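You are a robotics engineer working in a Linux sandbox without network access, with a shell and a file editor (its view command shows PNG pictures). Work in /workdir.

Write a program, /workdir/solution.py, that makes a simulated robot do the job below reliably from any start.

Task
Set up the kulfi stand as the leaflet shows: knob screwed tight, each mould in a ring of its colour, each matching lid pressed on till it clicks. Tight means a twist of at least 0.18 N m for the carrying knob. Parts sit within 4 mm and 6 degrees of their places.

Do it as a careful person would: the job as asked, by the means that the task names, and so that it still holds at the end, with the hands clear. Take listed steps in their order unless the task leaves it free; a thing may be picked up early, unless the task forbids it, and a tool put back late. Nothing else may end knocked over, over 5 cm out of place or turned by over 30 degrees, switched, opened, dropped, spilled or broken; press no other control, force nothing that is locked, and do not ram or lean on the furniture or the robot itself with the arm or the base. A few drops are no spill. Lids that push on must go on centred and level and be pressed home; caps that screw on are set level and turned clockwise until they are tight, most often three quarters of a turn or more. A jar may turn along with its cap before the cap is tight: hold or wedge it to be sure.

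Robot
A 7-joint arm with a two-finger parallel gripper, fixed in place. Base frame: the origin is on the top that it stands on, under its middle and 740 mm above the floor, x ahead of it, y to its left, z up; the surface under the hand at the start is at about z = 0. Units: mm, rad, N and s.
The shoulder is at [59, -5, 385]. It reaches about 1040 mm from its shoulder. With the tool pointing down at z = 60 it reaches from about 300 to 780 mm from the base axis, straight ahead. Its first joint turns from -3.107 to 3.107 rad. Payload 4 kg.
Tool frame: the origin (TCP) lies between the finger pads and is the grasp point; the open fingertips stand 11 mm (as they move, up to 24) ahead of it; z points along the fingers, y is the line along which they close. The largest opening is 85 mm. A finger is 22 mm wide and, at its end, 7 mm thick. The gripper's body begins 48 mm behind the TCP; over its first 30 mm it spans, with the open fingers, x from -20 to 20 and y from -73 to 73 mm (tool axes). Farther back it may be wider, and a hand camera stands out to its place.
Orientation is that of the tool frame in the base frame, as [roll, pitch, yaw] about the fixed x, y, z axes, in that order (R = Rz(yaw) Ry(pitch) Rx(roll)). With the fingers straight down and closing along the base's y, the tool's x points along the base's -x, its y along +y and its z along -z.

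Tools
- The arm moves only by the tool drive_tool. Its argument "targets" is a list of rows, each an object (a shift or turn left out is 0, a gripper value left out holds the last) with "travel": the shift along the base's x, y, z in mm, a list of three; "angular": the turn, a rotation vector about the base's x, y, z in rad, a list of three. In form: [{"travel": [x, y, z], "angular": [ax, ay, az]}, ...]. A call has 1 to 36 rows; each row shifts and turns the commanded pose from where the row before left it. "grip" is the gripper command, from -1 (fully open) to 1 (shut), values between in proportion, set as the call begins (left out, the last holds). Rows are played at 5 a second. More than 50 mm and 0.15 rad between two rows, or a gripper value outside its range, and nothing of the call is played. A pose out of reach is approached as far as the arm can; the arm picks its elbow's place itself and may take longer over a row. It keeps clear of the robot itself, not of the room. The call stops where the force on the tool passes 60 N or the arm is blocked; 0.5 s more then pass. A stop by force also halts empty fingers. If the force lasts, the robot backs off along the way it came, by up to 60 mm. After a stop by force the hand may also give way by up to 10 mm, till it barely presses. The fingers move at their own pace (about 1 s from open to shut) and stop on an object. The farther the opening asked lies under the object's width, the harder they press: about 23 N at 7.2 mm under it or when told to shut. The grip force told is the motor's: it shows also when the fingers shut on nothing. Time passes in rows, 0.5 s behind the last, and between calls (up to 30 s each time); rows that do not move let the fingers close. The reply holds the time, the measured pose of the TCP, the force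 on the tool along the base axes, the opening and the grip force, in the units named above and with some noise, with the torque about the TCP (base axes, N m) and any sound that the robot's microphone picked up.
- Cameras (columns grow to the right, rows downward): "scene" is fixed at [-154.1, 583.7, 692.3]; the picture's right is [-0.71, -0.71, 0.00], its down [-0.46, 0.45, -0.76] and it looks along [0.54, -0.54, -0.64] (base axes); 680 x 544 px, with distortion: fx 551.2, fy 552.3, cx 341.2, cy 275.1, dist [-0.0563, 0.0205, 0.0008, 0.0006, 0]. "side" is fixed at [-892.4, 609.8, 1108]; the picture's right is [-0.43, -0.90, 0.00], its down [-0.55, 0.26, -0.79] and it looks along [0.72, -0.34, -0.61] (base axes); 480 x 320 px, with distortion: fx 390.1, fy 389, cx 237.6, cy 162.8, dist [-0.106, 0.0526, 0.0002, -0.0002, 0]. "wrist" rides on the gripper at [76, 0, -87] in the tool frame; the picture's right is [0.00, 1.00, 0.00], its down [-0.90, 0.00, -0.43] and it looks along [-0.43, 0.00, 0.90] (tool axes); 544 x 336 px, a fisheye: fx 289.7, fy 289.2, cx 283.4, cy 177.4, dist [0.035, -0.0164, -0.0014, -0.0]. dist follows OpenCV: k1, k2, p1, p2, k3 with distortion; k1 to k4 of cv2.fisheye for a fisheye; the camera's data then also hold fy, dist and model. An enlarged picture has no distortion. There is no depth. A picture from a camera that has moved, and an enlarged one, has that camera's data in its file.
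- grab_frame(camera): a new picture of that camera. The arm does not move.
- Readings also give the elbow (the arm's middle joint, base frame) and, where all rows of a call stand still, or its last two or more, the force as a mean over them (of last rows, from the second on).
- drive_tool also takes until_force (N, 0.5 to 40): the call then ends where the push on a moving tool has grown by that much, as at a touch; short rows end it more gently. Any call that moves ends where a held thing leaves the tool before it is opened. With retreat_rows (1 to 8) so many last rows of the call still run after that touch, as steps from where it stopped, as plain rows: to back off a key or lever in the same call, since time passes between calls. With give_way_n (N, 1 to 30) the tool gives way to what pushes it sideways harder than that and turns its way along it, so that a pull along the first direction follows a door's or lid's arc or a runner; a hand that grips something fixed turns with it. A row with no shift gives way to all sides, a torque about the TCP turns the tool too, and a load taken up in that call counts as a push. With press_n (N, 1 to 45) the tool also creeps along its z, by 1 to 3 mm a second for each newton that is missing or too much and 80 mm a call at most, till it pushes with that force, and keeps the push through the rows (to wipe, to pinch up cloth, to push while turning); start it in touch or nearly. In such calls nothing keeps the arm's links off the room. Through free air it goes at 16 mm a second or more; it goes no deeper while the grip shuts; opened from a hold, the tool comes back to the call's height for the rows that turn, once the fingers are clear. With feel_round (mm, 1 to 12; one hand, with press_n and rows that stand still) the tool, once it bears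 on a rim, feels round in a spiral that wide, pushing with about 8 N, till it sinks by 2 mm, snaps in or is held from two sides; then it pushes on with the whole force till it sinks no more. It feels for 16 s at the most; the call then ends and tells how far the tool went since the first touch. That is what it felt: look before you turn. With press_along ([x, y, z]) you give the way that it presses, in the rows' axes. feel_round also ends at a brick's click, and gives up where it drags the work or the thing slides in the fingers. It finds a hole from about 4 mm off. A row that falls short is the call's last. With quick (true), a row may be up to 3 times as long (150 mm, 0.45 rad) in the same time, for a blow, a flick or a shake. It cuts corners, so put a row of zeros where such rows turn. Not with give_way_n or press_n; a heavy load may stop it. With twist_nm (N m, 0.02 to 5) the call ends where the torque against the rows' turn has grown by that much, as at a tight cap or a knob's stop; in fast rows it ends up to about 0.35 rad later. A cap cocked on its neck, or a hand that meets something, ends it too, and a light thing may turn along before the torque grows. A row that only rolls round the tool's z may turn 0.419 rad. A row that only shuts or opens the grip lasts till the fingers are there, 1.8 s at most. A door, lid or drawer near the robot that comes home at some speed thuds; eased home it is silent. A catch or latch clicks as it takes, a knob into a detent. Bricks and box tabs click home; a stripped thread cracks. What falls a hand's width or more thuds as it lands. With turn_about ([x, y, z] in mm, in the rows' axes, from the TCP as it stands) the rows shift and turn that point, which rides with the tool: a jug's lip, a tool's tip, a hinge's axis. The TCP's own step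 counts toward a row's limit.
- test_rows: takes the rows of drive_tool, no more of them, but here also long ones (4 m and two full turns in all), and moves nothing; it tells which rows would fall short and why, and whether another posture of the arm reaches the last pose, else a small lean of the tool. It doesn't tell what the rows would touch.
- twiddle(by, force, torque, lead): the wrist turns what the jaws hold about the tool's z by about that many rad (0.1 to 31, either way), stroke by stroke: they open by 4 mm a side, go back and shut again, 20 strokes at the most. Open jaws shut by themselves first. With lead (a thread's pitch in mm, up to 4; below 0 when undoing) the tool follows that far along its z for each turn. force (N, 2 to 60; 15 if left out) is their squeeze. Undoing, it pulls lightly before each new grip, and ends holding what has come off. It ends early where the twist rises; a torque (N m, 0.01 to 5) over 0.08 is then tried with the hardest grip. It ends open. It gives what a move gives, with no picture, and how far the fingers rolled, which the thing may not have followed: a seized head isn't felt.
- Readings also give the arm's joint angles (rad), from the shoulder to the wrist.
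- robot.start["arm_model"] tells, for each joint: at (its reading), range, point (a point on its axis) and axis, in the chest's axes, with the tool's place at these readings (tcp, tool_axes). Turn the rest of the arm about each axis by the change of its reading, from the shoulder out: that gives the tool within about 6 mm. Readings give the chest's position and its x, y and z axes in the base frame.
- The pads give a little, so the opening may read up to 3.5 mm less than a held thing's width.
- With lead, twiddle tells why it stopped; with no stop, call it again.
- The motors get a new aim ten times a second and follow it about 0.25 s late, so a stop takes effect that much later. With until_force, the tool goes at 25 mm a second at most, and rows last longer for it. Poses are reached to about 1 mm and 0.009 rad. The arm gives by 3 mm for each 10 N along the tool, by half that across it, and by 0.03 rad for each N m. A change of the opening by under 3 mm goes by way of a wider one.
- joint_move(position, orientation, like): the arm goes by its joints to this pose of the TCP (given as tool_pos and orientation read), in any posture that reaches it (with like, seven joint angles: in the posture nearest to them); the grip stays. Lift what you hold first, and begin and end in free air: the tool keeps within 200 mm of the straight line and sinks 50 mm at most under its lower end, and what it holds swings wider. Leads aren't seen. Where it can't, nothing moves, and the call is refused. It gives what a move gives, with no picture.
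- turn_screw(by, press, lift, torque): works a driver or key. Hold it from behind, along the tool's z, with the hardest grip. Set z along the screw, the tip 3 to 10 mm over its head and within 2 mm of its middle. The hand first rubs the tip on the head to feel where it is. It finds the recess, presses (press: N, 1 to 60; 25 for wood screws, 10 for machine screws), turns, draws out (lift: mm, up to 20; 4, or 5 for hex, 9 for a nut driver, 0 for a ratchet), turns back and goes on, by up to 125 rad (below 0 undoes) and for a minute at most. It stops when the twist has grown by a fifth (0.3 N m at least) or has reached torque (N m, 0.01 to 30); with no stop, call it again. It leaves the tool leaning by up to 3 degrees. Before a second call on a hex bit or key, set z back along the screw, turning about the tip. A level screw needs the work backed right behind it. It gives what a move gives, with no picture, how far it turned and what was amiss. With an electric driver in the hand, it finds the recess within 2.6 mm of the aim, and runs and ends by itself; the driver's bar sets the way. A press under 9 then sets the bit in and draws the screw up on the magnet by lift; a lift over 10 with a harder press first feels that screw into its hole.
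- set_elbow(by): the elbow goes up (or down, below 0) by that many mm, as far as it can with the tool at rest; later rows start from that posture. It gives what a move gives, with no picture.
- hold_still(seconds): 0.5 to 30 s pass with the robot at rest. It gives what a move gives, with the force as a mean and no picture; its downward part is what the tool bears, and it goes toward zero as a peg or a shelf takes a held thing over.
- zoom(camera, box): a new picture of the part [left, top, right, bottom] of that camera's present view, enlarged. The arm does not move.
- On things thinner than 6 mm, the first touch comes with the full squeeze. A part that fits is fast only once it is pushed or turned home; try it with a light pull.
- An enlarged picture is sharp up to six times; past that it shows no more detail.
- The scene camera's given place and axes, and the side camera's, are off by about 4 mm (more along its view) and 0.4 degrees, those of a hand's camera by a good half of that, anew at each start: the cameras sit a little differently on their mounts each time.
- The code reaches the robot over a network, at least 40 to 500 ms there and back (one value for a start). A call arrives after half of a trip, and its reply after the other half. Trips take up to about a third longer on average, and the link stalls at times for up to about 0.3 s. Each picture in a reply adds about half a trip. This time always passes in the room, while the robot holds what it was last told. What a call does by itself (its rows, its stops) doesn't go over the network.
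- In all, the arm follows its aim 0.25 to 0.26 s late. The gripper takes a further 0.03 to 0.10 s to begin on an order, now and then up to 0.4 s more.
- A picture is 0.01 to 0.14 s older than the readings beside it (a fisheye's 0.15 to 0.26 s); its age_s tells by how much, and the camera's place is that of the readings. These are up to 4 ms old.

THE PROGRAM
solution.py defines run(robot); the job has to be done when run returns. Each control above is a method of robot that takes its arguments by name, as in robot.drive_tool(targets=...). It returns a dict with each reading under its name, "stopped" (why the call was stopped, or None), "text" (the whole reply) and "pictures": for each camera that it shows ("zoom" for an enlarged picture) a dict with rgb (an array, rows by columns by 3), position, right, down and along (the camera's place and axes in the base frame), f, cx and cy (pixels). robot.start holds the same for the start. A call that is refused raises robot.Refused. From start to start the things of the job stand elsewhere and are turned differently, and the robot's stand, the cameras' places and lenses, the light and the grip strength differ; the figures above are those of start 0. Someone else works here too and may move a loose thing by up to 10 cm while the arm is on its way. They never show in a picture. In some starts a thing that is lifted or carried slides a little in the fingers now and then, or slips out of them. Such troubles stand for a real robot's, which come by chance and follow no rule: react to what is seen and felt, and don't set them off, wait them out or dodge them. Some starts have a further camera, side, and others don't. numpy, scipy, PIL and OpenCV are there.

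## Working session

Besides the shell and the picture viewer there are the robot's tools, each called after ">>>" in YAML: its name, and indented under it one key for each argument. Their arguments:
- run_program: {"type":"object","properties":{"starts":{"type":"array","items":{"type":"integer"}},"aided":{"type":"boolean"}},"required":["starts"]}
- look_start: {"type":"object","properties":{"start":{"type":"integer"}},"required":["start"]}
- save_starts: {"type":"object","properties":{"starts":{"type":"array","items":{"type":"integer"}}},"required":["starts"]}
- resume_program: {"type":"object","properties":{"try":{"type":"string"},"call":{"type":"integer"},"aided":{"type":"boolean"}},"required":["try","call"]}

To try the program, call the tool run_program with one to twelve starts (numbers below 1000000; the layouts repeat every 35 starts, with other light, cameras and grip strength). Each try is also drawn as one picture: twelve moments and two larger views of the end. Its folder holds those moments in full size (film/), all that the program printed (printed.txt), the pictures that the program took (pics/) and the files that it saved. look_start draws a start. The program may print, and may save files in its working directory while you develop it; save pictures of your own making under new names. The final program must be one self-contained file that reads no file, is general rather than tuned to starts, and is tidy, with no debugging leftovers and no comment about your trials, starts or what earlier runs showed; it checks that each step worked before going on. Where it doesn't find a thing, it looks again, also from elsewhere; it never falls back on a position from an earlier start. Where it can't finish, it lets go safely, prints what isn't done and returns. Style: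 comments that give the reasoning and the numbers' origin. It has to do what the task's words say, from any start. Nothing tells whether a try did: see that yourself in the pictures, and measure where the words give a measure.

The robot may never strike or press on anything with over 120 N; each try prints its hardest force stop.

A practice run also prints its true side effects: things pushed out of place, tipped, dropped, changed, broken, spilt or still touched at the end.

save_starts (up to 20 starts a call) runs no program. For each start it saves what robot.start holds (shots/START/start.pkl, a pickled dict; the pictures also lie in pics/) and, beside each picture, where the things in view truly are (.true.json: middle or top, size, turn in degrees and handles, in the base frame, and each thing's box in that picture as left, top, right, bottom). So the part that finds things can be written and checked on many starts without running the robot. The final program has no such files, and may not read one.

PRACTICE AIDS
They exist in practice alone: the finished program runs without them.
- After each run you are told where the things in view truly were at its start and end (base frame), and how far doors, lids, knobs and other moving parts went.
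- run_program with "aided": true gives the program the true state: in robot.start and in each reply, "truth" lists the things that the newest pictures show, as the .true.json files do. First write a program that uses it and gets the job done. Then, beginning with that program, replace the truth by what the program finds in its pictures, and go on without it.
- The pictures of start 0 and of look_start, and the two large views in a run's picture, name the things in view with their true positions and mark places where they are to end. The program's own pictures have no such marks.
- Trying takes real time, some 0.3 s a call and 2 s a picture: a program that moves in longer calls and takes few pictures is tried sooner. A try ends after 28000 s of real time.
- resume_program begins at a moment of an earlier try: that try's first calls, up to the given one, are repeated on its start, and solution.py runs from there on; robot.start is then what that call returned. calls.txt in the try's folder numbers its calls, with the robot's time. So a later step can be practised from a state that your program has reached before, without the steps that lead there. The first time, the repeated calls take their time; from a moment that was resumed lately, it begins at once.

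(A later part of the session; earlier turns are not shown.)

```bash
cd /workdir && sed -n 1,330p src/p60_job.py
```

```text
# ---------------------------------------------------------------- the job

APPROACH = 18    # how much wider than a part the fingers open to take it
HOVER = 125      # the TCP's height for a look at a part: the fingertips clear the moulds
PITCH = 1.25     # the knob sinks 7.5 mm in its six turns
TIGHT = 0.24     # N m: the 0.18 asked for, with room for the reading's noise
TABLE = ((-200, -800), (1050, 800))    # the part of the table that the arm can reach
# Distances and bearings of spots that cover it, each for 300 mm round.
SEARCH_SPOTS = ((330, 0), (330, -1.1), (330, 1.1), (680, -0.3), (680, 0.3), (680, -0.9), (680, 0.9))


def lookout(ahead, spin):
    """A pose on an arc that is always free: nearer than the hand starts, higher than the leaflet,
    and ending short of the robot's mast."""
    ahead = np.clip(ahead, -1.7, 1.7)
    return np.r_[(SHOULDER + 390 * level(ahead))[:2], 330, ahead + spin, 0]


class Job:
    def __init__(self, robot):
        self.robot, self.arm = robot, Arm(robot)
        self.bench, self.room, self.mount = None, None, np.zeros(6)
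        scene = robot.start["pictures"]["scene"]    # the fixed camera is aimed at the middle of the work
        self.aim = bearing(scene["position"] - scene["along"] * scene["position"][2] / scene["along"][2] - SHOULDER)
        self.table = []         # spots known to be table
        self.ring_colours = []
        self.held = None        # the part in the hand, in the tool frame,
        self.tries = 0          # and how often it was taken to the stand
        self.lost = []          # parts that may not be where they were last seen,
        self.searches = 0       # and how often the first of them was looked for
        self.tight = False
        self.upset = False      # whether the last step went wrong
        self.stand_lost = False

    # ---- moving

    def move(self, goal):
        arm, start = self.arm, self.arm.pose
        if self.bench:
            arm.follow(self.bench.route(start, goal, hand_points(arm.state["opening"], self.held)))
        else:
            # Nothing is known of the table yet, so it goes up and along the free arc.
            ends = np.array([start, goal])
            ahead = bearing(ends[:, :3] - SHOULDER)
            arc = np.linspace(*np.stack([ahead, ends[:, 3] - ahead], 1), 2 + int(np.ptp(ahead) / 0.5))
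            self.rise(300)
            arm.follow([*(lookout(*stop) for stop in arc[1:-1]), goal])
        arm.raise_elbow()

    def unwind(self):
        """Takes the plain posture. With the upper arm upright and the hand in line with the forearm,
        the joints can turn over without swinging the hand far. The robot does this only with an
        empty hand. Returns whether the hand has moved."""
        arm, ahead = self.arm, float(np.clip(bearing(self.arm.tcp - SHOULDER), -0.9, 0.9))
        if self.held or not arm.twisted:
            return False
        self.move(lookout(ahead, 0) + np.r_[15 * level(ahead) - 30 * UP, 0, 0.45])
        with suppress(self.robot.Refused):    # the twisted posture serves too, only less well
            arm.state = self.robot.joint_move(position=arm.state["tool_pos"], orientation=arm.state["orientation"],
                                              like=[ahead, 0.2, 0, 2.25, 0, 0.25, 0])
        return True

    def travel(self, goal):
        self.move(goal)
        if self.unwind():
            self.move(goal)

    def rise(self, z):
        """Straight up until the TCP is at least this high."""
        pose = self.arm.pose
        if pose[2] < z - 1:
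            self.arm.follow([raised(pose, z - pose[2])])

    def side(self):
        """On which side of the arm the camera is: 1 or -1."""
        return np.copysign(1, self.arm.pose[3] - bearing(self.arm.tcp - SHOULDER))

    def go_round(self, spot, z):
        """Takes the camera to three sides of a spot in turn, or as near as reach and room allow."""
        ahead, side = bearing(spot - SHOULDER), self.side()
        for spin, higher in ((1.9 * side, 20), (0, -20), (-1.9 * side, 0)):
            poses = np.linspace([*spot[:2], z + higher, ahead + spin, 0], lookout(ahead, spin), 30)
            gaps = self.bench.clearance(poses, hand_points(self.arm.state["opening"], self.held))
            self.travel(next(iter(poses[(posture(poses)[2] > 0.15) & (gaps > 16)]), poses[-1]))
            yield

    # ---- looking

    def picture(self, things=(), margin=22):
        """A picture of the hand's camera; enlarged to just hold these things, if any are given."""
        arm = self.arm
        if things:
            position, axes = arm.tcp + CAMERA @ arm.axes, CAMERA_AXES @ arm.axes
            lens = View(dict(self.robot.start["pictures"]["wrist"], position=position,
                             right=axes[0], down=axes[1], along=axes[2]))
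            pixels = lens.project(np.concatenate([t.world(t.edges(position)[0]) for t in things]))
            low = np.clip(pixels.min(0) - margin, 0, lens.size - 60)
            box = np.r_[low, np.clip(pixels.max(0) + margin, low + 60, lens.size)].astype(int).tolist()
            picture = self.robot.zoom(camera="wrist", box=box)["pictures"]["zoom"]
        else:
            picture = self.robot.grab_frame(camera="wrist")["pictures"]["wrist"]
        view = View(picture, self.mount, (arm.tcp, arm.axes, arm.state["opening"]))
        if self.bench:
            view.blank(self.bench.leaflet.corners())    # its drawings look like parts
        return view

    def sweep(self):
        """Pictures along the free arc, there and back with the camera on either side of the hand,
        where its wide angle spans the table."""
        side, views = self.side(), []
        there = side * np.linspace(0.8, -0.8, 5)
        for offsets, spin in ((there, side), ((there[1:] + there[:-1])[::-1] / 2, -side)):
            for offset in offsets:
                self.travel(lookout(self.aim + offset, spin * np.pi / 2))
                views.append(self.picture())
        return views

    def survey(self):
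        """Finds the leaflet, the stand, the parts and the walls."""
        self.bench = None
        self.unwind()
        views = self.sweep()
        self.room = Plan(views, (-400, -1000), (1200, 1000), 4)
        leaflet = find_leaflet(self.room)
        for view in views:
            view.blank(leaflet.corners())
        stands = self.room.candidates(STAND)
        if not stands:
            raise Trouble("the stand was not found")
        bench = self.bench = Bench(leaflet, stands[0][1])
        self.locate_stand(views, lost=True)
        log('leaflet', leaflet.at, np.degrees(leaflet.turn), 'stand', self.bench.stand.at)  # dev
        views = views + self.calibrate()
        for view in views:
            view.remount(self.mount)
        found = find_parts(Plan(views, *TABLE, 2), PARTS, bench.built)
        for kind in PARTS:
            for colour in kind.colours:
                count = kind.count // len(kind.colours)
                parts = sorted((t for t in found if t.kind is kind and t.colour == colour), key=found.get)[-count:]
                bench.loose += parts
                self.lost += [Thing(kind, bench.stand.at, colour=colour) for _ in range(count - len(parts))]
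        bench.walls = find_walls(self.room, leaflet, bench.things())
        self.table = [thing.at for thing in bench.things()]
        log('found', len(found), len(self.bench.loose), [(int(np.degrees(bearing(n))), int(d)) for n, d in self.bench.walls]); report(self)  # dev

    def calibrate(self):
        """The camera sits a few mm off on its mount. Seen from three sides the stand must come out
        at one spot, which gives the error. Returns wide pictures from those three poses."""
        for _ in range(3):
            wide, close, spots = [], [], []
            for _ in self.go_round(self.bench.stand.at, 170):
                wide.append(self.picture())
                self.locate_stand(wide[-1:])
                close.append(self.picture([self.bench.stand]))
                spots.append(self.bench.stand.at)
            stand = replace(self.bench.stand, at=np.mean(spots, 0))

            def build(v):
                return [stand.moved([v[0], v[1], 0], v[2] * UP)]
            values, share = fit(close, build, [8, 8, 0.1, 3, 3, 3, 0.005, 0.005, 0.005],
                                (20, 10, 6, 3, 1.5, 1, 0.7), remount=True)
            log('calibrate', values[:6], values[6:] * 1000, share)  # dev
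            if share > 0.7:    # less, and it was moved between the pictures
                self.mount, self.bench.built = values[3:], build(values)
                self.locate_stand(close)
                return wide
        raise Trouble("the camera could not be calibrated")

    def load(self):
        """What the hand holds, in the base frame, as a list."""
        return [carried(self.held, self.arm.tcp, self.arm.axes)] if self.held else []

    def fit_stand(self, views, shift=np.zeros(3), turn=0, reaches=(6, 3, 1.5, 1), play=0):
        """Fits the stand with all that is on it; with `play`, it is turned by about that against the rest.
        Returns the share of edges matched and the things."""
        built = self.bench.built

        def build(v):
            return [t.moved(shift + [v[0], v[1], 0], (turn + v[2] + play * (1 + v[3]) * (t.kind is STAND)) * UP,
                            built[0].at) for t in built]
        values, share = fit(views, build, [8, 8, 0.1, 1.5], reaches, self.bench.loose + self.load())
        return share, build(values)

    def locate_stand(self, views, lost=False):
        """Finds the stand where it was, or else wherever someone has put it."""
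        # A seat has edges 2 mm apart, so the fit can catch a wrong one, 0.03 rad round the stand.
        share, built = max((self.fit_stand(views, turn=turn) for turn in (0, -0.03, 0.03)), key=lambda f: f[0])
        if lost or share < 0.45:
            at = self.bench.stand.at
            spots = [at] + [t.at for _, t in Plan(views, at[:2] - 240, at[:2] + 240, 2).candidates(STAND)[:2]]
            views = sorted(views, key=lambda view: norm(view.eye - at))[:3]
            spots = [self.fit_stand(views, spot - at, 0, (6, 3))[1][0].at for spot in spots]
            share, built = max((self.fit_stand(views, spot - at, turn, (2, 1))
                                for spot in spots for turn in np.arange(-10, 10) * SIXTH / 20), key=lambda f: f[0])
        log('   stand', built[0].at, '%.1f %.2f' % (np.degrees(built[0].turn), share), 'truth', truth(self, built[0]))  # dev
        self.stand_lost = share < 0.38
        if self.stand_lost:
            raise Trouble("the stand is not to be seen")
        self.bench.built = built

    def notice(self, part):
        """Looks round under the hand and brings the standing parts there up to date.
        Returns whether this part is among them."""
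        view, bench = self.picture(), self.bench
        middle = self.arm.tcp[:2]
        stand_edge = bench.stand.world(STAND.face[0][:, 0])
        if view.sees(stand_edge).mean() > 0.7 and norm(middle - bench.stand.at[:2]) < 220:
            self.locate_stand([view])
        standing = [thing for thing in bench.loose if thing.standing]
        found = find_parts(Plan([view], middle - 200, middle + 200, 1.5), {thing.kind for thing in standing},
                           [thing for thing in bench.things() if thing not in standing])
        pairs = [(norm(new.at - old.at), new, old) for new in found for old in standing
                 if new.kind is old.kind and new.colour == old.colour]
        seen = []
        for distance, new, old in sorted(pairs, key=lambda pair: pair[0]):
            # Someone may have moved it by 100 mm, but to believe that takes a clear sight of it.
            clear = found[new] > 0.55 and view.sees(new.world(new.edges(view.eye)[0])).mean() > 0.8
            if distance < (130 if clear else 6) and new not in seen and old not in seen:
                log('   seen', new, new.at, 'shift %.1f' % distance, 'err', truth(self, new))  # dev
                old.at, old.axes = new.at, new.axes
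                seen += [new, old]
        if part not in seen:
            # Glare or the hand's shadow can take a part's colour; where it was, its edges will do.
            new, share = fit_standing([view], part, (4, 2.5, 1.5, 1.2), bench.things(part))
            log('   by edges', new.at - part.at, share)  # dev
            if share < 0.5 or norm(new.at - part.at) > 8:
                return False
            part.at, part.axes = new.at, new.axes
        return True

    def lose(self, part):
        (self.bench.loose if part in self.bench.loose else self.bench.built).remove(part)
        self.lost.append(part)

    def search(self, part):
        """Looks for a lost part round where it was, each further time at another spot of the table,
        and makes sure from close by."""
        bench, others = self.bench, self.bench.things()
        spots = [SHOULDER * [1, 1, 0] + far * level(self.aim + offset) for far, offset in SEARCH_SPOTS]
        spots = [part.at, *sorted(spots, key=lambda spot: norm(spot - part.at))]
        spot = spots[self.searches % len(spots)]
        self.searches += 1
        self.rise(HOVER)
        self.arm.grip(OPEN)
        views = [self.picture() for _ in self.go_round(spot, 240)]
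        found, share = find_strayed(Plan(views, spot[:2] - 330, spot[:2] + 330, 2), part, self.places(part), others)
        log('search', part, spot, '->', found and (found.middle, found.axes[2], share, truth(self, found, True)))  # dev
        if found:
            views = [self.picture([found], margin=50) for _ in self.go_round(found.middle, 160 + found.middle[2] / 2)]
            found, share = best_guess(views, [found, *lies(found, found.middle)], others)
            log('   close', found and (found.middle, found.axes[2], share, truth(self, found, True)))  # dev
        if share < 0.55:
            raise Trouble(f"the {part} is not near {spot[:2].round()}")
        self.lost.remove(part)
        self.searches = 0
        for goal in self.places(found):
            # A lid that has slid over its mould's rim stands up to 7 mm proud until it clicks.
            if norm((found.at - goal.at) / [3, 3, 7 if found.kind is LID else 3]) < 1 and found.axes[2, 2] > 0.997 \
                    and (found.kind is not RACK or abs(wrap(found.turn - goal.turn, SIXTH)) < 0.07):
                return self.accept(goal, views, clicked=False)
        if abs(found.lowest) < 4:
            found = found.moved(-found.lowest * UP)    # it rests on the table
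        if found.standing:
            found = fit_standing(views, Thing(part.kind, found.middle * [1, 1, 0], rot(found.turn * UP).T, part.colour),
                                 (2, 1), others)[0]
        bench.loose.append(found)
        bench.walls = find_walls(self.room, bench.leaflet, bench.things())

    def measure_held(self, view):
        """Fits how the part sits in the fingers, which may have let it slide or swing."""
        arm, (thing,) = self.arm, self.load()
        pivot = thing.world(UP * thing.kind.grip_z)

        def attempt(slid, swung, spun):
            # One picture shows distance poorly, so the height is held to the value tried.
            def build(v):
                return [thing.moved(v[:3] - slid * UP, (v[3:] + [0, swung, spun]) @ arm.axes, pivot)]
            values, share = fit([view], build, [2, 2, 0.15 + 0.7 * (slid != 0), 0.015, 0.08, 0.08], (3, 1.5, 1, 0.7))
            return share - 0.1 * (slid != 0) - 0.1 * abs(swung), build(values)[0]

        share, found = attempt(0, 0, 0)
        if share < 0.7:
            turns = (0, -0.15, 0.15, -0.35, 0.35)
            starts = product((0, 3, 6, 9, 13, -4), turns, turns if thing.kind is RACK else [0])
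            share, found = max((attempt(*start) for start in starts), key=lambda f: f[0])
        log('   held', found, 'moved', (found.at - thing.at) @ arm.axes.T, 'axis', found.axes[2] @ arm.axes.T - self.held.axes[2], '%.2f' % share, 'err', truth(self, found))  # dev
        if share < 0.45:
            raise Trouble(f"the {thing} is not to be made out in the hand")
        self.held = replace(found, at=(found.at - arm.tcp) @ arm.axes.T, axes=found.axes @ arm.axes.T)

    def measure_fitted(self, views, part, rise):
        """Fits a part on the stand, free to lean and to stand proud by about `rise`. None if it is not there."""
        def build(v):
            return [part.moved(v[:3], [v[3], v[4], 0])]
        play = 0.04 if part.kind is MOULD else 0.015    # a mould can rock in its ring
        others = [thing for thing in self.bench.things(part) if thing.kind is not RACK]
        values, share = fit(views, build, [0.8, 0.8, rise, play, play], (3, 2, 1.5, 1, 0.7), others + self.load())
        log('   fitted', part, values[:3], values[3:], '%.2f' % share, 'err', truth(self, build(values)[0]))  # dev
        return build(values)[0] if share > 0.4 and norm(values[:3]) < 4 else None

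    # ---- picking up

    def places(self, part):
        """Where the part may go on the stand."""
        stand, kind, built = self.bench.stand, part.kind, self.bench.built
        if kind is MOULD:
            spots = [stand.world(ring) for ring, colour in zip(RINGS, self.ring_colours) if colour == part.colour]
        elif kind is LID:
            spots = [t.world(UP * MOULD.height) for t in built if t.kind is MOULD and t.colour == part.colour]
        else:
            spots = [stand.at]
        return [Thing(kind, raised(spot, kind.seat - spot[2]), stand.axes, part.colour) for spot in spots
                if not any(t.kind is kind and norm((t.at - spot)[:2]) < 20 for t in built)]

    def best_place(self, held, heading):
        """The merit, the pose and the goal of the best way to put a held part on the stand."""
        options = [(-np.inf, None, None)]
        for goal in self.places(held):
            poses = placings(held, goal)
            # The knob is turned about its own axis, which must be about the tool's.
            if abs(poses[0, 4]) < (0.15 if held.kind is KNOB else 0.75):
                options.append((*self.bench.best(poses, held.kind.width + held.kind.release, heading), goal))
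        return max(options, key=lambda option: option[0])

    def best_grip(self, part):
        """The merit and the pose of the best grip on a loose part. One that does not also serve for
        putting it on the stand comes second, for the part has to be set down and gripped anew;
        one from which it cannot even be stood upright comes last."""
```

```bash
cd /workdir && sed -n 331,800p src/p60_job.py
```

```text
        best = (-np.inf, None)
        for tilt in TILTS:
            if best[0] > 22 - tilt_cost(tilt):
                break
            merit, pose = self.bench.best(grips(part, tilt), part.kind.width + APPROACH, self.arm.pose[3], part)
            if merit > best[0] and part.distance(pose[:3] + BODY @ tool_axes(pose)).min() > 3:
                held = in_hand(part, pose[:3], tool_axes(pose))
                needed = upright_tilt(held.axes[2])
                merit += np.clip(self.best_place(held, pose[3])[0] - 18, -22, 0) - 40 * max(abs(needed - 0.1) - 0.75, 0)
                best = max(best, (merit, pose), key=lambda option: option[0])
        return best

    def pick(self, part):
        """Looks at the part from just above, where it must still be, and then takes it.
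        One that does not stand has only just been searched out."""
        arm, bench, kind = self.arm, self.bench, part.kind
        arm.grip(kind.width + APPROACH)
        for _ in range(4):
            merit, pose = self.best_grip(part)
            log('pick', part, part.at, 'merit %.1f' % merit, pose)  # dev
            if merit == -np.inf:
                return self.nudge(part)
            bench.failed.append(pose)    # until it has worked
            self.travel(raised(pose, max(HOVER - pose[2], 55)))
            before = part.at
            if part.standing and not self.notice(part):
                self.lose(part)
                raise Trouble(f"the {part} is not where it was")
            pose[:3] += part.at - before
            if norm(part.at - before) < 10 and bench.best(pose[None], arm.asked, 0, part)[0] > -np.inf:
                break
            bench.failed.pop()
        else:
            raise Trouble(f"the {part} does not stay put")
        if not part.standing:
            self.lose(part)    # should the grip fail, it may have rolled
        above = raised(pose, max(2 * part.middle[2] - part.lowest + 8 + fingertip(arm.asked) - pose[2], 15))
        arm.follow([above], until_force=6)
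        arm.settle(above, within=1.2)
        if arm.shift(pose[:3] - arm.tcp, until_force=6):
            raise Trouble(f"the fingers touched something beside the {part}")
        self.shut_on(part)
        (bench.loose if part.standing else self.lost).remove(part)
        bench.failed.pop()
        self.tries = 0
        on_stand = norm((part.middle - bench.stand.at)[:2]) < STAND.radius + 25
        self.rise(arm.tcp[2] + max(100 * on_stand - part.lowest, 18))
        if robot_distance(np.r_[part.middle[:2], PLATE[0][2]]) < kind.radius + 10:
            arm.follow([bench.way_out(arm.pose, hand_points(kind.width, self.held))])

    def nudge(self, part):
        """Pushes a part that there is no room to grip into the open; then it has to be found again."""
        arm, poses = self.arm, self.bench.push(part, self.arm.pose[3])
        log('nudge', part, part.middle, poses)  # dev
        try:
            if not poses:
                raise Trouble(f"there is no room to grip the {part}")
            self.bench.failed.append(poses[0])
            arm.grip(0)
            self.travel(raised(poses[0], 40))
            arm.follow(poses, until_force=6)
        finally:
            self.lose(part)

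    def shut_on(self, part):
        self.arm.grip(0)
        if abs(self.arm.state["opening"] + 1 - part.kind.width) > 4:    # the pads give by up to 3.5 mm
            raise Trouble(f"the {part} is not between the fingers")
        self.held = in_hand(part, self.arm.tcp, self.arm.axes)

    def slipped(self):
        return self.held and self.arm.state["opening"] < self.held.kind.width / 2

    def check_hold(self):
        if self.slipped():
            raise Trouble(f"the {self.held} slipped out of the fingers")

    def let_go(self):
        (part,), self.held = self.load(), None
        self.arm.grip(part.kind.width + part.kind.release)
        return part

    def open_spots(self, radius):
        """Spots between the stand and where the parts were: the most open first, at a handy reach."""
        bench = self.bench
        spots = np.linspace(bench.stand.at, self.table, 12)[3:].reshape(-1, 3)
        spots = np.concatenate([spots, (spots + np.roll(spots, 1, 0)) / 2])
        room = np.min([bench.room_distance(spots + 20 * UP) - 30, robot_distance(spots + 60 * UP) - 30,
                       *(t.distance(spots + 5 * UP) for t in bench.things())], 0) - radius
        comfort = np.minimum(room, 70) - 0.3 * np.maximum(np.abs(norm((spots - SHOULDER)[:, :2]) - 480) - 90, 0)
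        order = np.argsort(0.03 * norm(spots - self.arm.tcp) - comfort)
        return spots[order[room[order] > 12][:40:4]]

    def set_down(self):
        """Sets the held part down on the table, so that it can be gripped anew: upright, or else on its
        side, a quarter turn from upright. Of the ways to do so it takes that with the best next grip."""
        arm, bench, held, kind = self.arm, self.bench, self.held, self.held.kind
        options = []
        for lean in (0, np.copysign(kind.lying, upright_tilt(held.axes[2])))[:1 if kind is RACK else 2]:
            low = held.leaning(lean, 0, np.zeros(3))
            for spot in self.open_spots(max(kind.radius, kind.height * (lean != 0))):
                # It is aimed 6 mm high, in case a fingertip comes down first.
                poses = placings(held, Thing(kind, raised(spot, low.at[2] - low.lowest + 6)), lean=lean)
                for group in np.array_split(poses, 5 if lean else 1):
                    merit, pose = bench.best(group, kind.width + kind.release, arm.pose[3])
                    if merit > -np.inf:
                        options.append((merit, pose, carried(held, raised(pose[:3], -6), tool_axes(pose))))
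            if options:
                break
        else:
            raise Trouble(f"there is no room to set the {held} down")
        options = sorted(options, key=lambda option: -option[0])[:14 if lean else 4]
        merit, pose, part = max(options, key=lambda option: option[0] + max(self.best_grip(option[2])[0], -99))
        log('set down', held, lean, part.at, merit, pose)  # dev
        bench.failed.append(pose)
        self.travel(raised(pose, 20))
        arm.shift(-40 * UP, until_force=3)
        self.check_hold()
        bench.failed.pop()
        part = self.let_go()
        (self.lost if lean else bench.loose).append(part if lean else Thing(kind, part.at * [1, 1, 0], rot(part.turn * UP).T, part.colour))
        self.rise(HOVER + 20)

    # ---- putting in

    def sight(self):
        """Brings the held part over its place and measures both. Returns the pose that seats it, and the goal."""
        arm, bench, kind = self.arm, self.bench, self.held.kind
        for _ in range(4):
            merit, pose, goal = self.best_place(self.held, arm.pose[3])
            log('place', goal, goal and goal.at, 'merit %.1f' % merit, pose)  # dev
            if merit == -np.inf:
                return None, None
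            bench.failed.append(pose)
            # Clear of the post and the moulds; a lid is held aside, over the knob, to show the rim.
            aside = np.r_[-25 * level(pose[3]), 0, 0]
            self.travel(raised(pose + aside, 146 - kind.seat) if kind is LID else raised(pose, 104 - kind.seat))
            self.check_hold()
            view = self.picture(self.load() + bench.built)
            self.measure_held(view)
            share, built = self.fit_stand([view])
            log('   stand', built[0].at, '%.1f %.2f' % (np.degrees(built[0].turn), share), 'truth', truth(self, built[0]))  # dev
            if share < 0.45:
                self.locate_stand([self.picture()])
            else:
                bench.built = built
            for k, mould in enumerate(bench.built):
                if kind is LID and mould.kind is MOULD and norm((mould.at - goal.at)[:2]) < 10:
                    bench.built[k] = self.measure_fitted([view], mould, 0.1) or mould
            now = min(self.places(self.held), key=lambda place: norm(place.at - goal.at))
            poses = placings(self.held, now, [pose[3]])
            near = norm((poses[0] - pose) * [1, 1, 0, 50, 100]) < 15
            if near and bench.best(poses, kind.width + kind.release, 0)[0] > -np.inf:
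                return poses[0], now
            bench.failed.pop()
        raise Trouble("the stand does not stay put")

    def insert(self, pose, kind):
        """Lowers the held part into its place by touch. Returns whether it clicked."""
        arm = self.arm
        above = raised(pose, kind.entry + 3 - kind.seat)
        arm.follow([raised(pose, arm.tcp[2] - pose[2]), above], until_force=6)
        arm.settle(above, self.held.at)
        arm.sounds = ""

        def proud():
            return arm.tcp[2] - pose[2]

        def lower():
            touch = arm.shift(-(proud() + 6) * UP, until_force=4)
            self.check_hold()
            return touch

        touched = lower()
        if kind is MOULD:
            # Slid along the seat's rim, its foot would stick; so it is lifted and tried a little aside.
            for aside in 2.5 * level(SIXTH * np.array([0, 3, 1, 4, 2, 5])):
                if proud() > 2.8:
                    log('   peck at %.1f' % proud())  # dev
                    arm.shift(5 * UP)
                    arm.settle(raised(pose, proud()) + np.r_[aside, 0, 0], self.held.at, within=0.8)
                    touched = lower()
        elif proud() > 3 and "snap" not in arm.sounds:    # it bears on a rim
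            log('   feel at %.1f' % proud())  # dev
            arm.drive(np.zeros((3, 6)), press_n=10, feel_round=4, press_along=[0, 0, -1])
        if kind is LID and touched and proud() < 5 and "snap" not in arm.sounds:
            arm.shift(-8 * UP, until_force=15)    # at about 17 N it would slide in the fingers
        self.check_hold()
        log('   inserted %.1f' % (self.load()[0].at[2] - kind.seat), arm.sounds)  # dev
        clicked = kind is LID and "snap" in arm.sounds
        if not clicked and not (touched and proud() < 3):
            raise Trouble(f"the {self.held} did not go home")
        return clicked

    def put_in(self):
        """Puts the held part on the stand. False if that cannot be done with this grip."""
        arm, bench, kind = self.arm, self.bench, self.held.kind
        pose, goal = self.sight()
        if goal is None:
            return False
        clicked = self.insert(pose, kind)
        bench.failed.pop()
        if kind is KNOB:
            bench.built.append(goal)
            self.screw_down(free=4.5)
        else:
            self.let_go()
            self.accept(goal, [], clicked)
        return True

    def look_at_stand(self):
        """A close picture of the stand from above, where the hand has just let go."""
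        bench = self.bench
        self.rise(max(thing.at[2] + thing.kind.height for thing in bench.built[:1] + bench.built[-1:]) + 75)
        views = [self.picture(bench.built)]
        self.locate_stand(views)
        return views

    def accept(self, part, views, clicked):
        """Takes a part to be in its place, if the pictures agree; with none given, it takes one."""
        bench = self.bench
        bench.built.append(part)
        try:
            views = views or self.look_at_stand()
            found = self.measure_fitted(views, bench.built[-1], 2.5)
            log('   done', part, 'clicked', clicked, 'truth', truth(self, found or part, True))  # dev
            if not found and not clicked:
                raise Trouble(f"the {part} is not to be seen in its place")
            if part.kind is MOULD and norm(found.axes[2, :2]) > 0.04:    # a seated one leans by half of that at most
                print(f"the {part} stands askew; putting it in anew")
                bench.built.pop()
                bench.loose.append(found)
            elif part.kind is MOULD:
                bench.built[-1] = self.measure_fitted(views, bench.built[-1], 0.1) or bench.built[-1]
            if part.kind is LID and not clicked:
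                self.press(bench.built[-1])
        except Trouble:
            self.lose(bench.built[-1])
            raise

    def press(self, lid):
        """Presses a lid that has not clicked with the shut fingers."""
        arm = self.arm
        arm.grip(0)
        poses = np.concatenate([with_tilt(bearing(lid.at - SHOULDER) + HEADINGS, tilt) for tilt in TILTS[:9]])
        x, _, z = tool_axes(poses).transpose(1, 0, 2)    # the fingertips' lowest edge goes 12 mm over its middle
        poses[:, :3] = lid.world(UP * (LID.height + 12)) - fingertip(0) * z + 11 * np.sign(poses[:, 4:]) * x
        merit, pose = self.bench.best(poses, 0, arm.pose[3])
        if merit == -np.inf:
            raise Trouble(f"there is no room to press the {lid}")
        self.travel(pose)
        arm.settle(pose, within=1)
        arm.sounds = ""
        arm.shift(-24 * UP, until_force=25)
        log('   pressed', arm.tcp[2] - pose[2] + 12, arm.sounds)  # dev
        if "snap" not in arm.sounds and abs(arm.tcp[2] - pose[2] + 12) > 1.5:
            raise Trouble(f"the {lid} does not click")
        self.rise(pose[2] + 50)

    def screw_down(self, free):
        """Turns the knob on its thread clockwise, stroke by stroke, until it is tight.
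        After the turns that are sure to be `free` it goes slowly, so that the stop comes in time."""
        arm, bench, turned = self.arm, self.bench, 0.0
        knob = bench.built[-1]
        ahead = bearing(knob.at - SHOULDER)
        while not self.tight:
            if turned > 9 * 2 * np.pi:    # the thread takes about six turns
                self.lose(bench.built[-1])
                raise Trouble("the knob does not get tight")
            if not self.held:
                pose = np.r_[grips(knob, 0)[0, :3], ahead + 1.8, 0]
                if norm(pose[:3] - arm.tcp) > 10:
                    arm.grip(KNOB.width + APPROACH)
                    self.travel(raised(pose, 50))
                    arm.follow([pose], until_force=6)
                else:
                    arm.follow([np.r_[pose[:3], arm.pose[3], 0]])
                    arm.roll(pose[3] - arm.pose[3])
                    arm.raise_elbow()
                arm.settle(pose, within=1)
                self.shut_on(knob)
            try:
                pace, start = 0.3 if turned < free * 2 * np.pi else 0.1, arm.pose
                rows = [[0, 0, -PITCH * pace / (2 * np.pi), 0, 0, -pace]] * min(int((start[3] - ahead + 1.8) / pace), 36)
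                axis = self.load()[0].world(UP * KNOB.grip_z) - arm.tcp
                if rows and arm.drive(rows, twist_nm=0.12, turn_about=axis.tolist()):
                    self.check_hold()
                    self.tight = self.tighten()
                turned += max(start[3] - arm.pose[3], 0.5)
                log('   turned %.2f' % (turned / 2 / np.pi), truth(self, knob, True))  # dev
            finally:
                part = self.let_go()
            knob = replace(knob, at=np.r_[part.world(UP * KNOB.grip_z)[:2], part.at[2]])
        bench.built[-1] = replace(bench.built[-1], at=raised(bench.stand.at, RACK.seat + RACK.height))

    def inspect_frame(self):
        """The rack has some degrees of play on the post until the knob is tight. The moulds' seats
        can glare from one side, so their turn against the rack is measured from three."""
        bench = self.bench
        views = self.look_at_stand()
        views += [self.picture(bench.built) for _ in self.go_round(bench.stand.at, 200)]
        self.locate_stand(views, lost=True)    # the twist on the knob may have turned it
        fits = [self.fit_stand(views, reaches=(1.5, 1, 0.7), play=play) for play in np.linspace(-0.05, 0.05, 6)]
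        log('   play', *('%.1f %.1f %.3f |' % (np.degrees(b[0].turn), np.degrees(b[2].turn), s) for s, b in fits), truth(self, bench.stand, True), truth(self, bench.built[2], True))  # dev
        bench.built = max(fits, key=lambda f: f[0])[1]
        if not self.measure_fitted(views, bench.built[-1], 2.5):
            self.tight = False
            raise Trouble("the knob does not sit on the rack")
        self.ring_colours = ring_colours(views, bench.built[-2], bench.things(bench.built[-2]))

    def tighten(self):
        """Turns on in small steps until the wrist feels the torque asked for."""
        arm, felt = self.arm, []
        for step in range(14):
            felt.append(arm.state["wrist_torque"][2])
            if step and min(felt[-2:]) > TIGHT:
                log('   tight', felt)  # dev
                return True
            # A light press helps the table to hold the loose stand.
            arm.drive([[0, 0, -0.4 * (arm.state["force"][2] < 5), 0, 0, -0.04]])
        log('   not tight', felt)  # dev
        return False

    # ---- the whole

    def recover(self):
        """After trouble: frees the hand, lifts it by touch and, if need be, finds the stand again."""
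        arm = self.arm
        if not self.held and arm.asked == 0:
            arm.grip(arm.state["opening"] + 8)
        arm.shift(np.clip(180 - arm.tcp[2], 1, 100) * UP, until_force=10)
        if self.slipped():
            print(f"the {self.held} was dropped")
            self.lost += self.load()
            self.held = None
        self.unwind()
        if self.table and self.stand_lost:
            self.locate_stand([self.picture() for _ in self.go_round(self.bench.stand.at, 230)])
        self.upset = False

    def to_do(self):
        """The kinds of part not yet on the stand, one entry for each part, in the leaflet's order."""
        built = [thing.kind for thing in self.bench.built] if self.bench else []
        return [kind for kind in PARTS for _ in range(kind.count - built.count(kind))]

    def step(self):
        if self.upset:
            self.recover()
        elif not self.table:
            self.survey()
        elif self.held:
            self.tries += 1
            if self.tries > 3 or not self.put_in():
                self.tries = 0
                self.set_down()
        elif self.lost:
            self.search(self.lost[0])
        elif KNOB not in self.to_do() and not self.tight:
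            self.screw_down(free=0)
        elif self.tight and not self.ring_colours:
            self.inspect_frame()
        else:
            # A part that has fallen comes first, else the nearest that can be gripped well.
            parts = sorted((thing for thing in self.bench.loose if thing.kind is self.to_do()[0]),
                           key=lambda thing: (thing.standing, norm(thing.at - self.bench.stand.at)))
            merits = {}
            for part in parts:
                merits[part] = self.best_grip(part)[0] + 80 * (not part.standing)
                if merits[part] > 8:
                    break
            self.pick(max(merits, key=merits.get))

    def leave(self):
        """Puts down what is still held and takes the hand away."""
        if self.held and not self.slipped():
            try:
                self.set_down()
            except Trouble:
                self.arm.shift(-self.arm.tcp[2] * UP, until_force=3)
                self.let_go()
        self.rise(280)


def run(robot):
    robot = Spy(robot)  # dev
    job = Job(robot)
    robot.job = job  # dev
    left, idle = len(job.to_do()), 0
    # Even a part that has to be searched out and turned over twice takes only a dozen steps.
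    while job.to_do() and idle < 30:
        try:
            job.step()
        except (Trouble, robot.Refused) as trouble:
            print(f"{trouble}; looking again")
            log('TROUBLE', trouble)  # dev
            job.upset = True
        left, idle = min(left, len(job.to_do())), 0 if len(job.to_do()) < left else idle + 1
    try:
        job.leave()
    except (Trouble, robot.Refused) as trouble:
        print(f"the hand could not be taken away: {trouble}")
    undone = [kind.name for kind in job.to_do()] + ["tightening the knob"] * (not job.tight)
    print("not done: " + ", ".join(undone) if undone else "the stand is set up")
```

```bash
cd /workdir && cat tmp/spy.py tmp/lib.py tmp/a10.py tmp/a11.py tmp/a6.py tmp/lg.sh; ls; ls runs 2>/dev/null | tail -5
```

```text
# ======== dev only
import pickle as _pickle
np.set_printoptions(precision=2, suppress=True, linewidth=200)
DROP = {}
_LOG = open('log.txt', 'w')
def log(*a): print(*a, file=_LOG, flush=True)
_SKIP = ('stopped','text','time','tool_pos','orientation','force','wrist_torque','opening','finger_force','joint angles','elbow',"joints allow a turn about the tool's z of",'chest position','chest axes','truth','pictures','arm_model','mean force')
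class Spy:
    def __init__(s, robot):
        s.robot, s.start, s.Refused, s.n = robot, robot.start, robot.Refused, 0; Spy.last = s
        s.out = open('calls.pkl', 'wb'); s.truth = robot.start.get('truth'); s.keep('start', {}, robot.start)
    def keep(s, name, kw, r):
        q = dict(r); q['pictures'] = {c: {k: v for k, v in p.items() if k != 'rgb'} for c, p in (r.get('pictures') or {}).items()}
        _pickle.dump((name, kw, q), s.out); s.out.flush()
    busy, armed, dropped = False, None, 0
    rng = np.random.default_rng()
    def inject(s, kw):
        job = s.job
        if s.busy: return
        if not job.held: s.armed = None; return
        if 'until_force' in kw or 'twist_nm' in kw or len(kw['targets']) < 7 or 'press_n' in kw: return
        if s.armed is None: s.armed = s.rng.random() < DROP.get(job.held.kind.name, 0) and s.dropped < 5
        if not s.armed: return
        s.busy, s.armed = True, False; s.dropped += 1
        k = int(s.rng.integers(1, len(kw['targets']) - 1))
        r = s.drive_tool(targets=kw['targets'][:k])
        y = Rotation.from_euler('xyz', r['orientation']).as_matrix()[:, 1]
        if r['tool_pos'][2] - job.held.kind.height > 40:
            tilt = s.rng.uniform(-0.3, 0.5 if job.held.kind is not LID else 1.2) * (job.held.kind is not RACK)
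            s.drive_tool(targets=[{'angular': (y * tilt / 9).tolist()}] * 9)
        s.drive_tool(targets=[{}], grip=1 - 2 * (r['opening'] + 14) / 85)
        s.drive_tool(targets=[{}] * 5)
        r = dict(s.drive_tool(targets=[{}], grip=1.0)); r['stopped'] = 'INJECTED DROP of ' + str(job.held) + ' at ' + str(r['tool_pos'])
        s.busy = False
        return r
    def __getattr__(s, name):
        def call(**kw):
            if name == 'drive_tool' and DROP and (r := s.inject(kw)): return r
            r = getattr(s.robot, name)(**kw); s.n += 1; s.keep(name, kw, r)
            if r.get('truth'): s.truth = r['truth']
            o = {k: v for k, v in kw.items() if k != 'targets'}
            if 'targets' in kw: o['n'] = len(kw['targets']); o['d'] = np.round(np.sum([t.get('travel',[0,0,0]) for t in kw['targets']], 0), 1).tolist()
            if 'tool_pos' in r and name not in ('zoom', 'grab_frame'):
                log(f'#{s.n}', name, o, 't', r['time'], r['tool_pos'], 'F', r['force'], 'Mz', r['wrist_torque'][2], 'w', r['opening'], 'q', np.round(r['joint angles'], 1), r['stopped'] or '', {k: v for k, v in r.items() if k not in _SKIP and k not in str(r['stopped'])} or '')
            else: log(f'#{s.n}', name, o, r['text'][:200] if name == 'test_rows' else '')
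            return r
        return call

_NAME={'kulfi stand':'stand','spacer tube':'spacer','ring rack':'rack','carrying knob':'knob','kulfi mould':'mould','mould lid':'lid'}
def truth(job, thing, full=False):
    T=[t for t in (job.robot.truth or []) if _NAME.get(t['name'])==thing.kind.name]
    if not T: return None
    t=min(T,key=lambda t:norm(t['centre']-thing.middle)); e=np.round(thing.middle-t['centre'],1).tolist()
    if thing.kind.name in('stand','rack'): e.append(round(float(np.degrees(wrap(thing.turn-np.radians(t['yaw']),SIXTH))),1))
    return (e,{k:v for k,v in t.items() if k not in('name','size','box')}) if full else e
def report(job):
    job.robot.truth=job.robot.start.get('truth'); log('   errors',[(str(t),truth(job,t) and truth(job,t)[:2]) for t in job.bench.things()])

_run = run
def run(robot):
    import traceback
    try: _run(robot)
    except Exception as e:
        log(traceback.format_exc()); tb = traceback.extract_tb(e.__traceback__)
        print('CRASH', repr(e)[:200], [(f.name, f.lineno) for f in tb[-4:]])

_print, _said = print, {}
def print(*a, **k):
    if k: return _print(*a, **k)
    key = str(a[0])[:22]; _said[key] = _said.get(key, 0) + 1
    if _said[key] <= 2 and sum(min(v, 2) for v in _said.values()) < 16 or key.startswith(('not done', 'the stand is set', 'CRASH')): _print(*(str(x).replace('; looking again', '') for x in a), '#%d' % Spy.last.n)
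import sys,glob,pickle,time; sys.path.insert(0,'/workdir/tmp')
from rec import calls,pic
from tile import tile
def log(*a): pass
for _f in sorted(glob.glob('/workdir/src/p*.py')): exec(compile(open(_f).read(),_f,'exec'))
np.set_printoptions(precision=2,suppress=True,linewidth=190)
NAME={'kulfi stand':STAND,'spacer tube':SPACER,'ring rack':RACK,'carrying knob':KNOB,'kulfi mould':MOULD,'mould lid':LID}
def views(d,kinds=('wrist',),mount=np.zeros(6)):
    C=calls(d); out=[]; st=C[0][2]
    for i,(n,k,r) in enumerate(C):
        if 'tool_pos' in r: st=r
        if i and r['pictures'] and k.get('camera')=='wrist' and list(r['pictures'])[0] in kinds:
            p=pic(r); v=View(p,mount,(np.array(st['tool_pos']),Rotation.from_euler('xyz',st['orientation']).as_matrix().T,st['opening'])); v.rgb=p['rgb']; v.n=i; v.truth=r.get('truth'); out.append(v)
    return out,C[0][2].get('truth')
def draw(v,things,scale=1,others=()):
    im=cv2.resize(np.clip(v.rgb*(150/np.percentile(v.rgb,70)),0,255).astype(np.uint8),None,fx=scale,fy=scale,interpolation=cv2.INTER_CUBIC)
    for t in things:
        P=t.world(t.edges(v.eye)[0]); 
        for u in v.project(P[v.sees(P,[*things,*others])]): cv2.circle(im,tuple(int(x) for x in np.round(((u+.5)*scale-.5)*16)),12,(0,255,255),-1,cv2.LINE_AA,4)
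    return im
import re
def setup(d):
    V,T=views(d,('wrist','zoom'))
    m=re.search(r'calibrate \[(.*?)\] \[(.*?)\] (0\.[789]|1)',open(f'/workdir/runs/{d}/log.txt').read())
    mount=np.r_[np.array(m[1].split(),float)[3:],np.array(m[2].split(),float)/1000]
    m=re.search(r'^leaflet \[(.*?)\] (\S+)',open(f'/workdir/runs/{d}/log.txt').read(),re.M)
    L=Leaflet(Leaflet.KIND,np.array(m[1].split(),float),rot(np.radians(float(m[2]))*UP).T)
    for v in V: v.remount(mount); v.blank(L.corners())
    return {v.n:v for v in V},T
def things(T):
    out=[]
    for t in T:
        k=NAME[t['name']]; out.append(Thing(k,np.array(t['centre'])-UP*k.height/2,rot(np.radians(t['yaw'])*UP).T))
    return sorted(out,key=lambda t:t.kind is not STAND)
import sys,os; sys.path.insert(0,'/workdir/tmp')
from a6 import *
def truth(*a): return None
for d in sorted(glob.glob('runs/02[4-7]_*')):
    d=os.path.basename(d); L=open(f'runs/{d}/log.txt').read()
    m=re.search(r'#(\d+) zoom.*\n   held rack',L)
    if not m or d in('024_start10','026_start10'): continue
    V,T=setup(d); v=V[int(m[1])]
    prev=re.findall(r'   stand \[(.*?)\] (\S+) (\S+) truth',L[:m.start()])[-1]
    st=Thing(STAND,np.array(prev[0].split(),float),rot(np.radians(float(prev[1]))*UP).T)
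    j=Job.__new__(Job); j.bench=Bench(None,st); j.bench.built.append(Thing(SPACER,raised(st.at,7))); j.held=None
    rk=[t for t in things(v.truth) if t.kind is RACK]; j.bench.loose=rk
    out=[]
    for turn,reaches in ((0,(1.5,1)),(0,(3,1.5,1)),(0,(6,3,1.5,1)),(-.03,(6,3,1.5,1)),(.03,(6,3,1.5,1)),(-.04,(1.5,1)),(.04,(1.5,1))):
        s,b=j.fit_stand([v],turn=turn,reaches=reaches); out.append('%+.1f %.2f'%(np.degrees(b[0].turn-st.turn),s))
    print(d,' | '.join(out))
import sys,os; sys.path.insert(0,'/workdir/tmp')
from a6 import *
from PIL import Image
rows=[]
for d in ('027_start15','027_start4','027_start10'):
    V,T=setup(d); Z=[v for k,v in V.items() if v.model is None][:3]
    st=things(T)[0]; j=Job.__new__(Job); j.bench=Bench(None,st); j.held=None
    print(d,[('%+.1f %.2f'%(np.degrees(b[0].turn-st.turn),s)) for s,b in (j.fit_stand(Z,turn=t) for t in (-.06,-.03,0,.03,.06))])
    st=j.fit_stand(Z,turn=0)[1][0]
    ims=[]
    for v in Z[:2]:
        g=np.stack(np.meshgrid(np.arange(-24,24,.24),np.arange(-24,24,.24)),-1)
        for k in (0,2,4):
            P=st.world(RINGS[k]+np.dstack([g,0*g[...,0]+11])); im=v.sample(v.project(P),v.rgb.astype(np.float32))
            im=np.clip((im-im.min())/(np.ptp(im)+1)*255,0,255).astype(np.uint8).copy()
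            for a in np.arange(0,6.28,.3): cv2.circle(im,(int(100+15.9/.24*np.cos(a)),int(100+15.9/.24*np.sin(a))),1,(255,0,0),-1)
            ims.append(im)
    rows.append(np.hstack(ims))
Image.fromarray(np.vstack(rows)).save('tmp/v.png')
import sys; sys.path.insert(0,'/workdir/tmp')
from lib import *
def bench_of(d,T):
    L=open(f'/workdir/runs/{d}/log.txt').read()
    m=re.search(r'^leaflet \[(.*?)\] (\S+)',L,re.M)
    leaf=Leaflet(Leaflet.KIND,np.array(m[1].split(),float),rot(np.radians(float(m[2]))*UP).T)
    th=things(T); b=Bench(leaf,th[0]); b.loose=th[1:]
    m=re.search(r'^found \d+ \d+ (.*)',L,re.M); b.walls=[(level(np.radians(a)),x) for a,x in eval(m[1])]
    return b
if __name__=='__main__':
    d='026_start10'; C=calls(d); b=bench_of(d,C[0][2]['truth'])
    rack=[t for t in b.loose if t.kind is RACK][0]; b.loose.remove(rack)
    for dy in (0,-10,-25):
      for h in (1.55,0.5):
        r=rack.moved([0,dy,0]); pose=np.array([-8.9,264.9+dy,34,h,-0.12]); held=in_hand(r,pose[:3],tool_axes(pose))
        t=time.time()
        try: print(np.array(b.route(raised(pose,18),np.array([216,186,138,1.54,-.12]),hand_points(26,held))).round(1).tolist())
        except Trouble as e: print(e)
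        print(time.time()-t)
#!/bin/bash
# lg.sh run from to [width]: compact log between call numbers
awk -v a=$2 -v b=$3 '/^#[0-9]+ /{n=substr($1,2)+0} n>=a&&n<=b' /workdir/runs/$1/log.txt | grep -v recognise | sed -e 's/drive_tool //' -e "s/{'camera': 'wrist'.*//" -e "s/'turn_about': \[[^]]*\], //" -e "s/\('grip': -\?[01]\.[0-9][0-9]\)[0-9]*/\1/" -e "s/'d': \[0.0, 0.0, 0.0\]//" -e "s/'//g" -e "s/ q \[[^]]*\]//" -e "s/; the commanded pose is now the measured one//" | cut -c1-${4:-200}
__pycache__
build.sh
pics
runs
shots
solution.py
src
start0
tmp
027_start9
028_start15
028_start4
028_start6
028_start9
```

```bash
cd /workdir; ls tmp | head -150
```

```text
a.png
a1.py
a10.py
a11.py
a2.py
a3.py
a4.py
a5.py
a6.py
a7.py
a8.py
a9.py
b.png
devlib.py
e1.py
e2.py
e3.py
e4.py
e5.py
ed.py
exp.py
geo.py
hand.py
lg.sh
lib.py
m0.png
m1.png
m2.png
meas.py
mont.py
mount14.npy
o.png
rec.py
rows.pkl
sh.py
sl.sh
spy.py
src_v1
src_v2
t1.py
t10.py
t2.py
t3.py
t4.py
t5.py
t6.py
t7.py
t8.py
t9.py
tile.py
v.png
```

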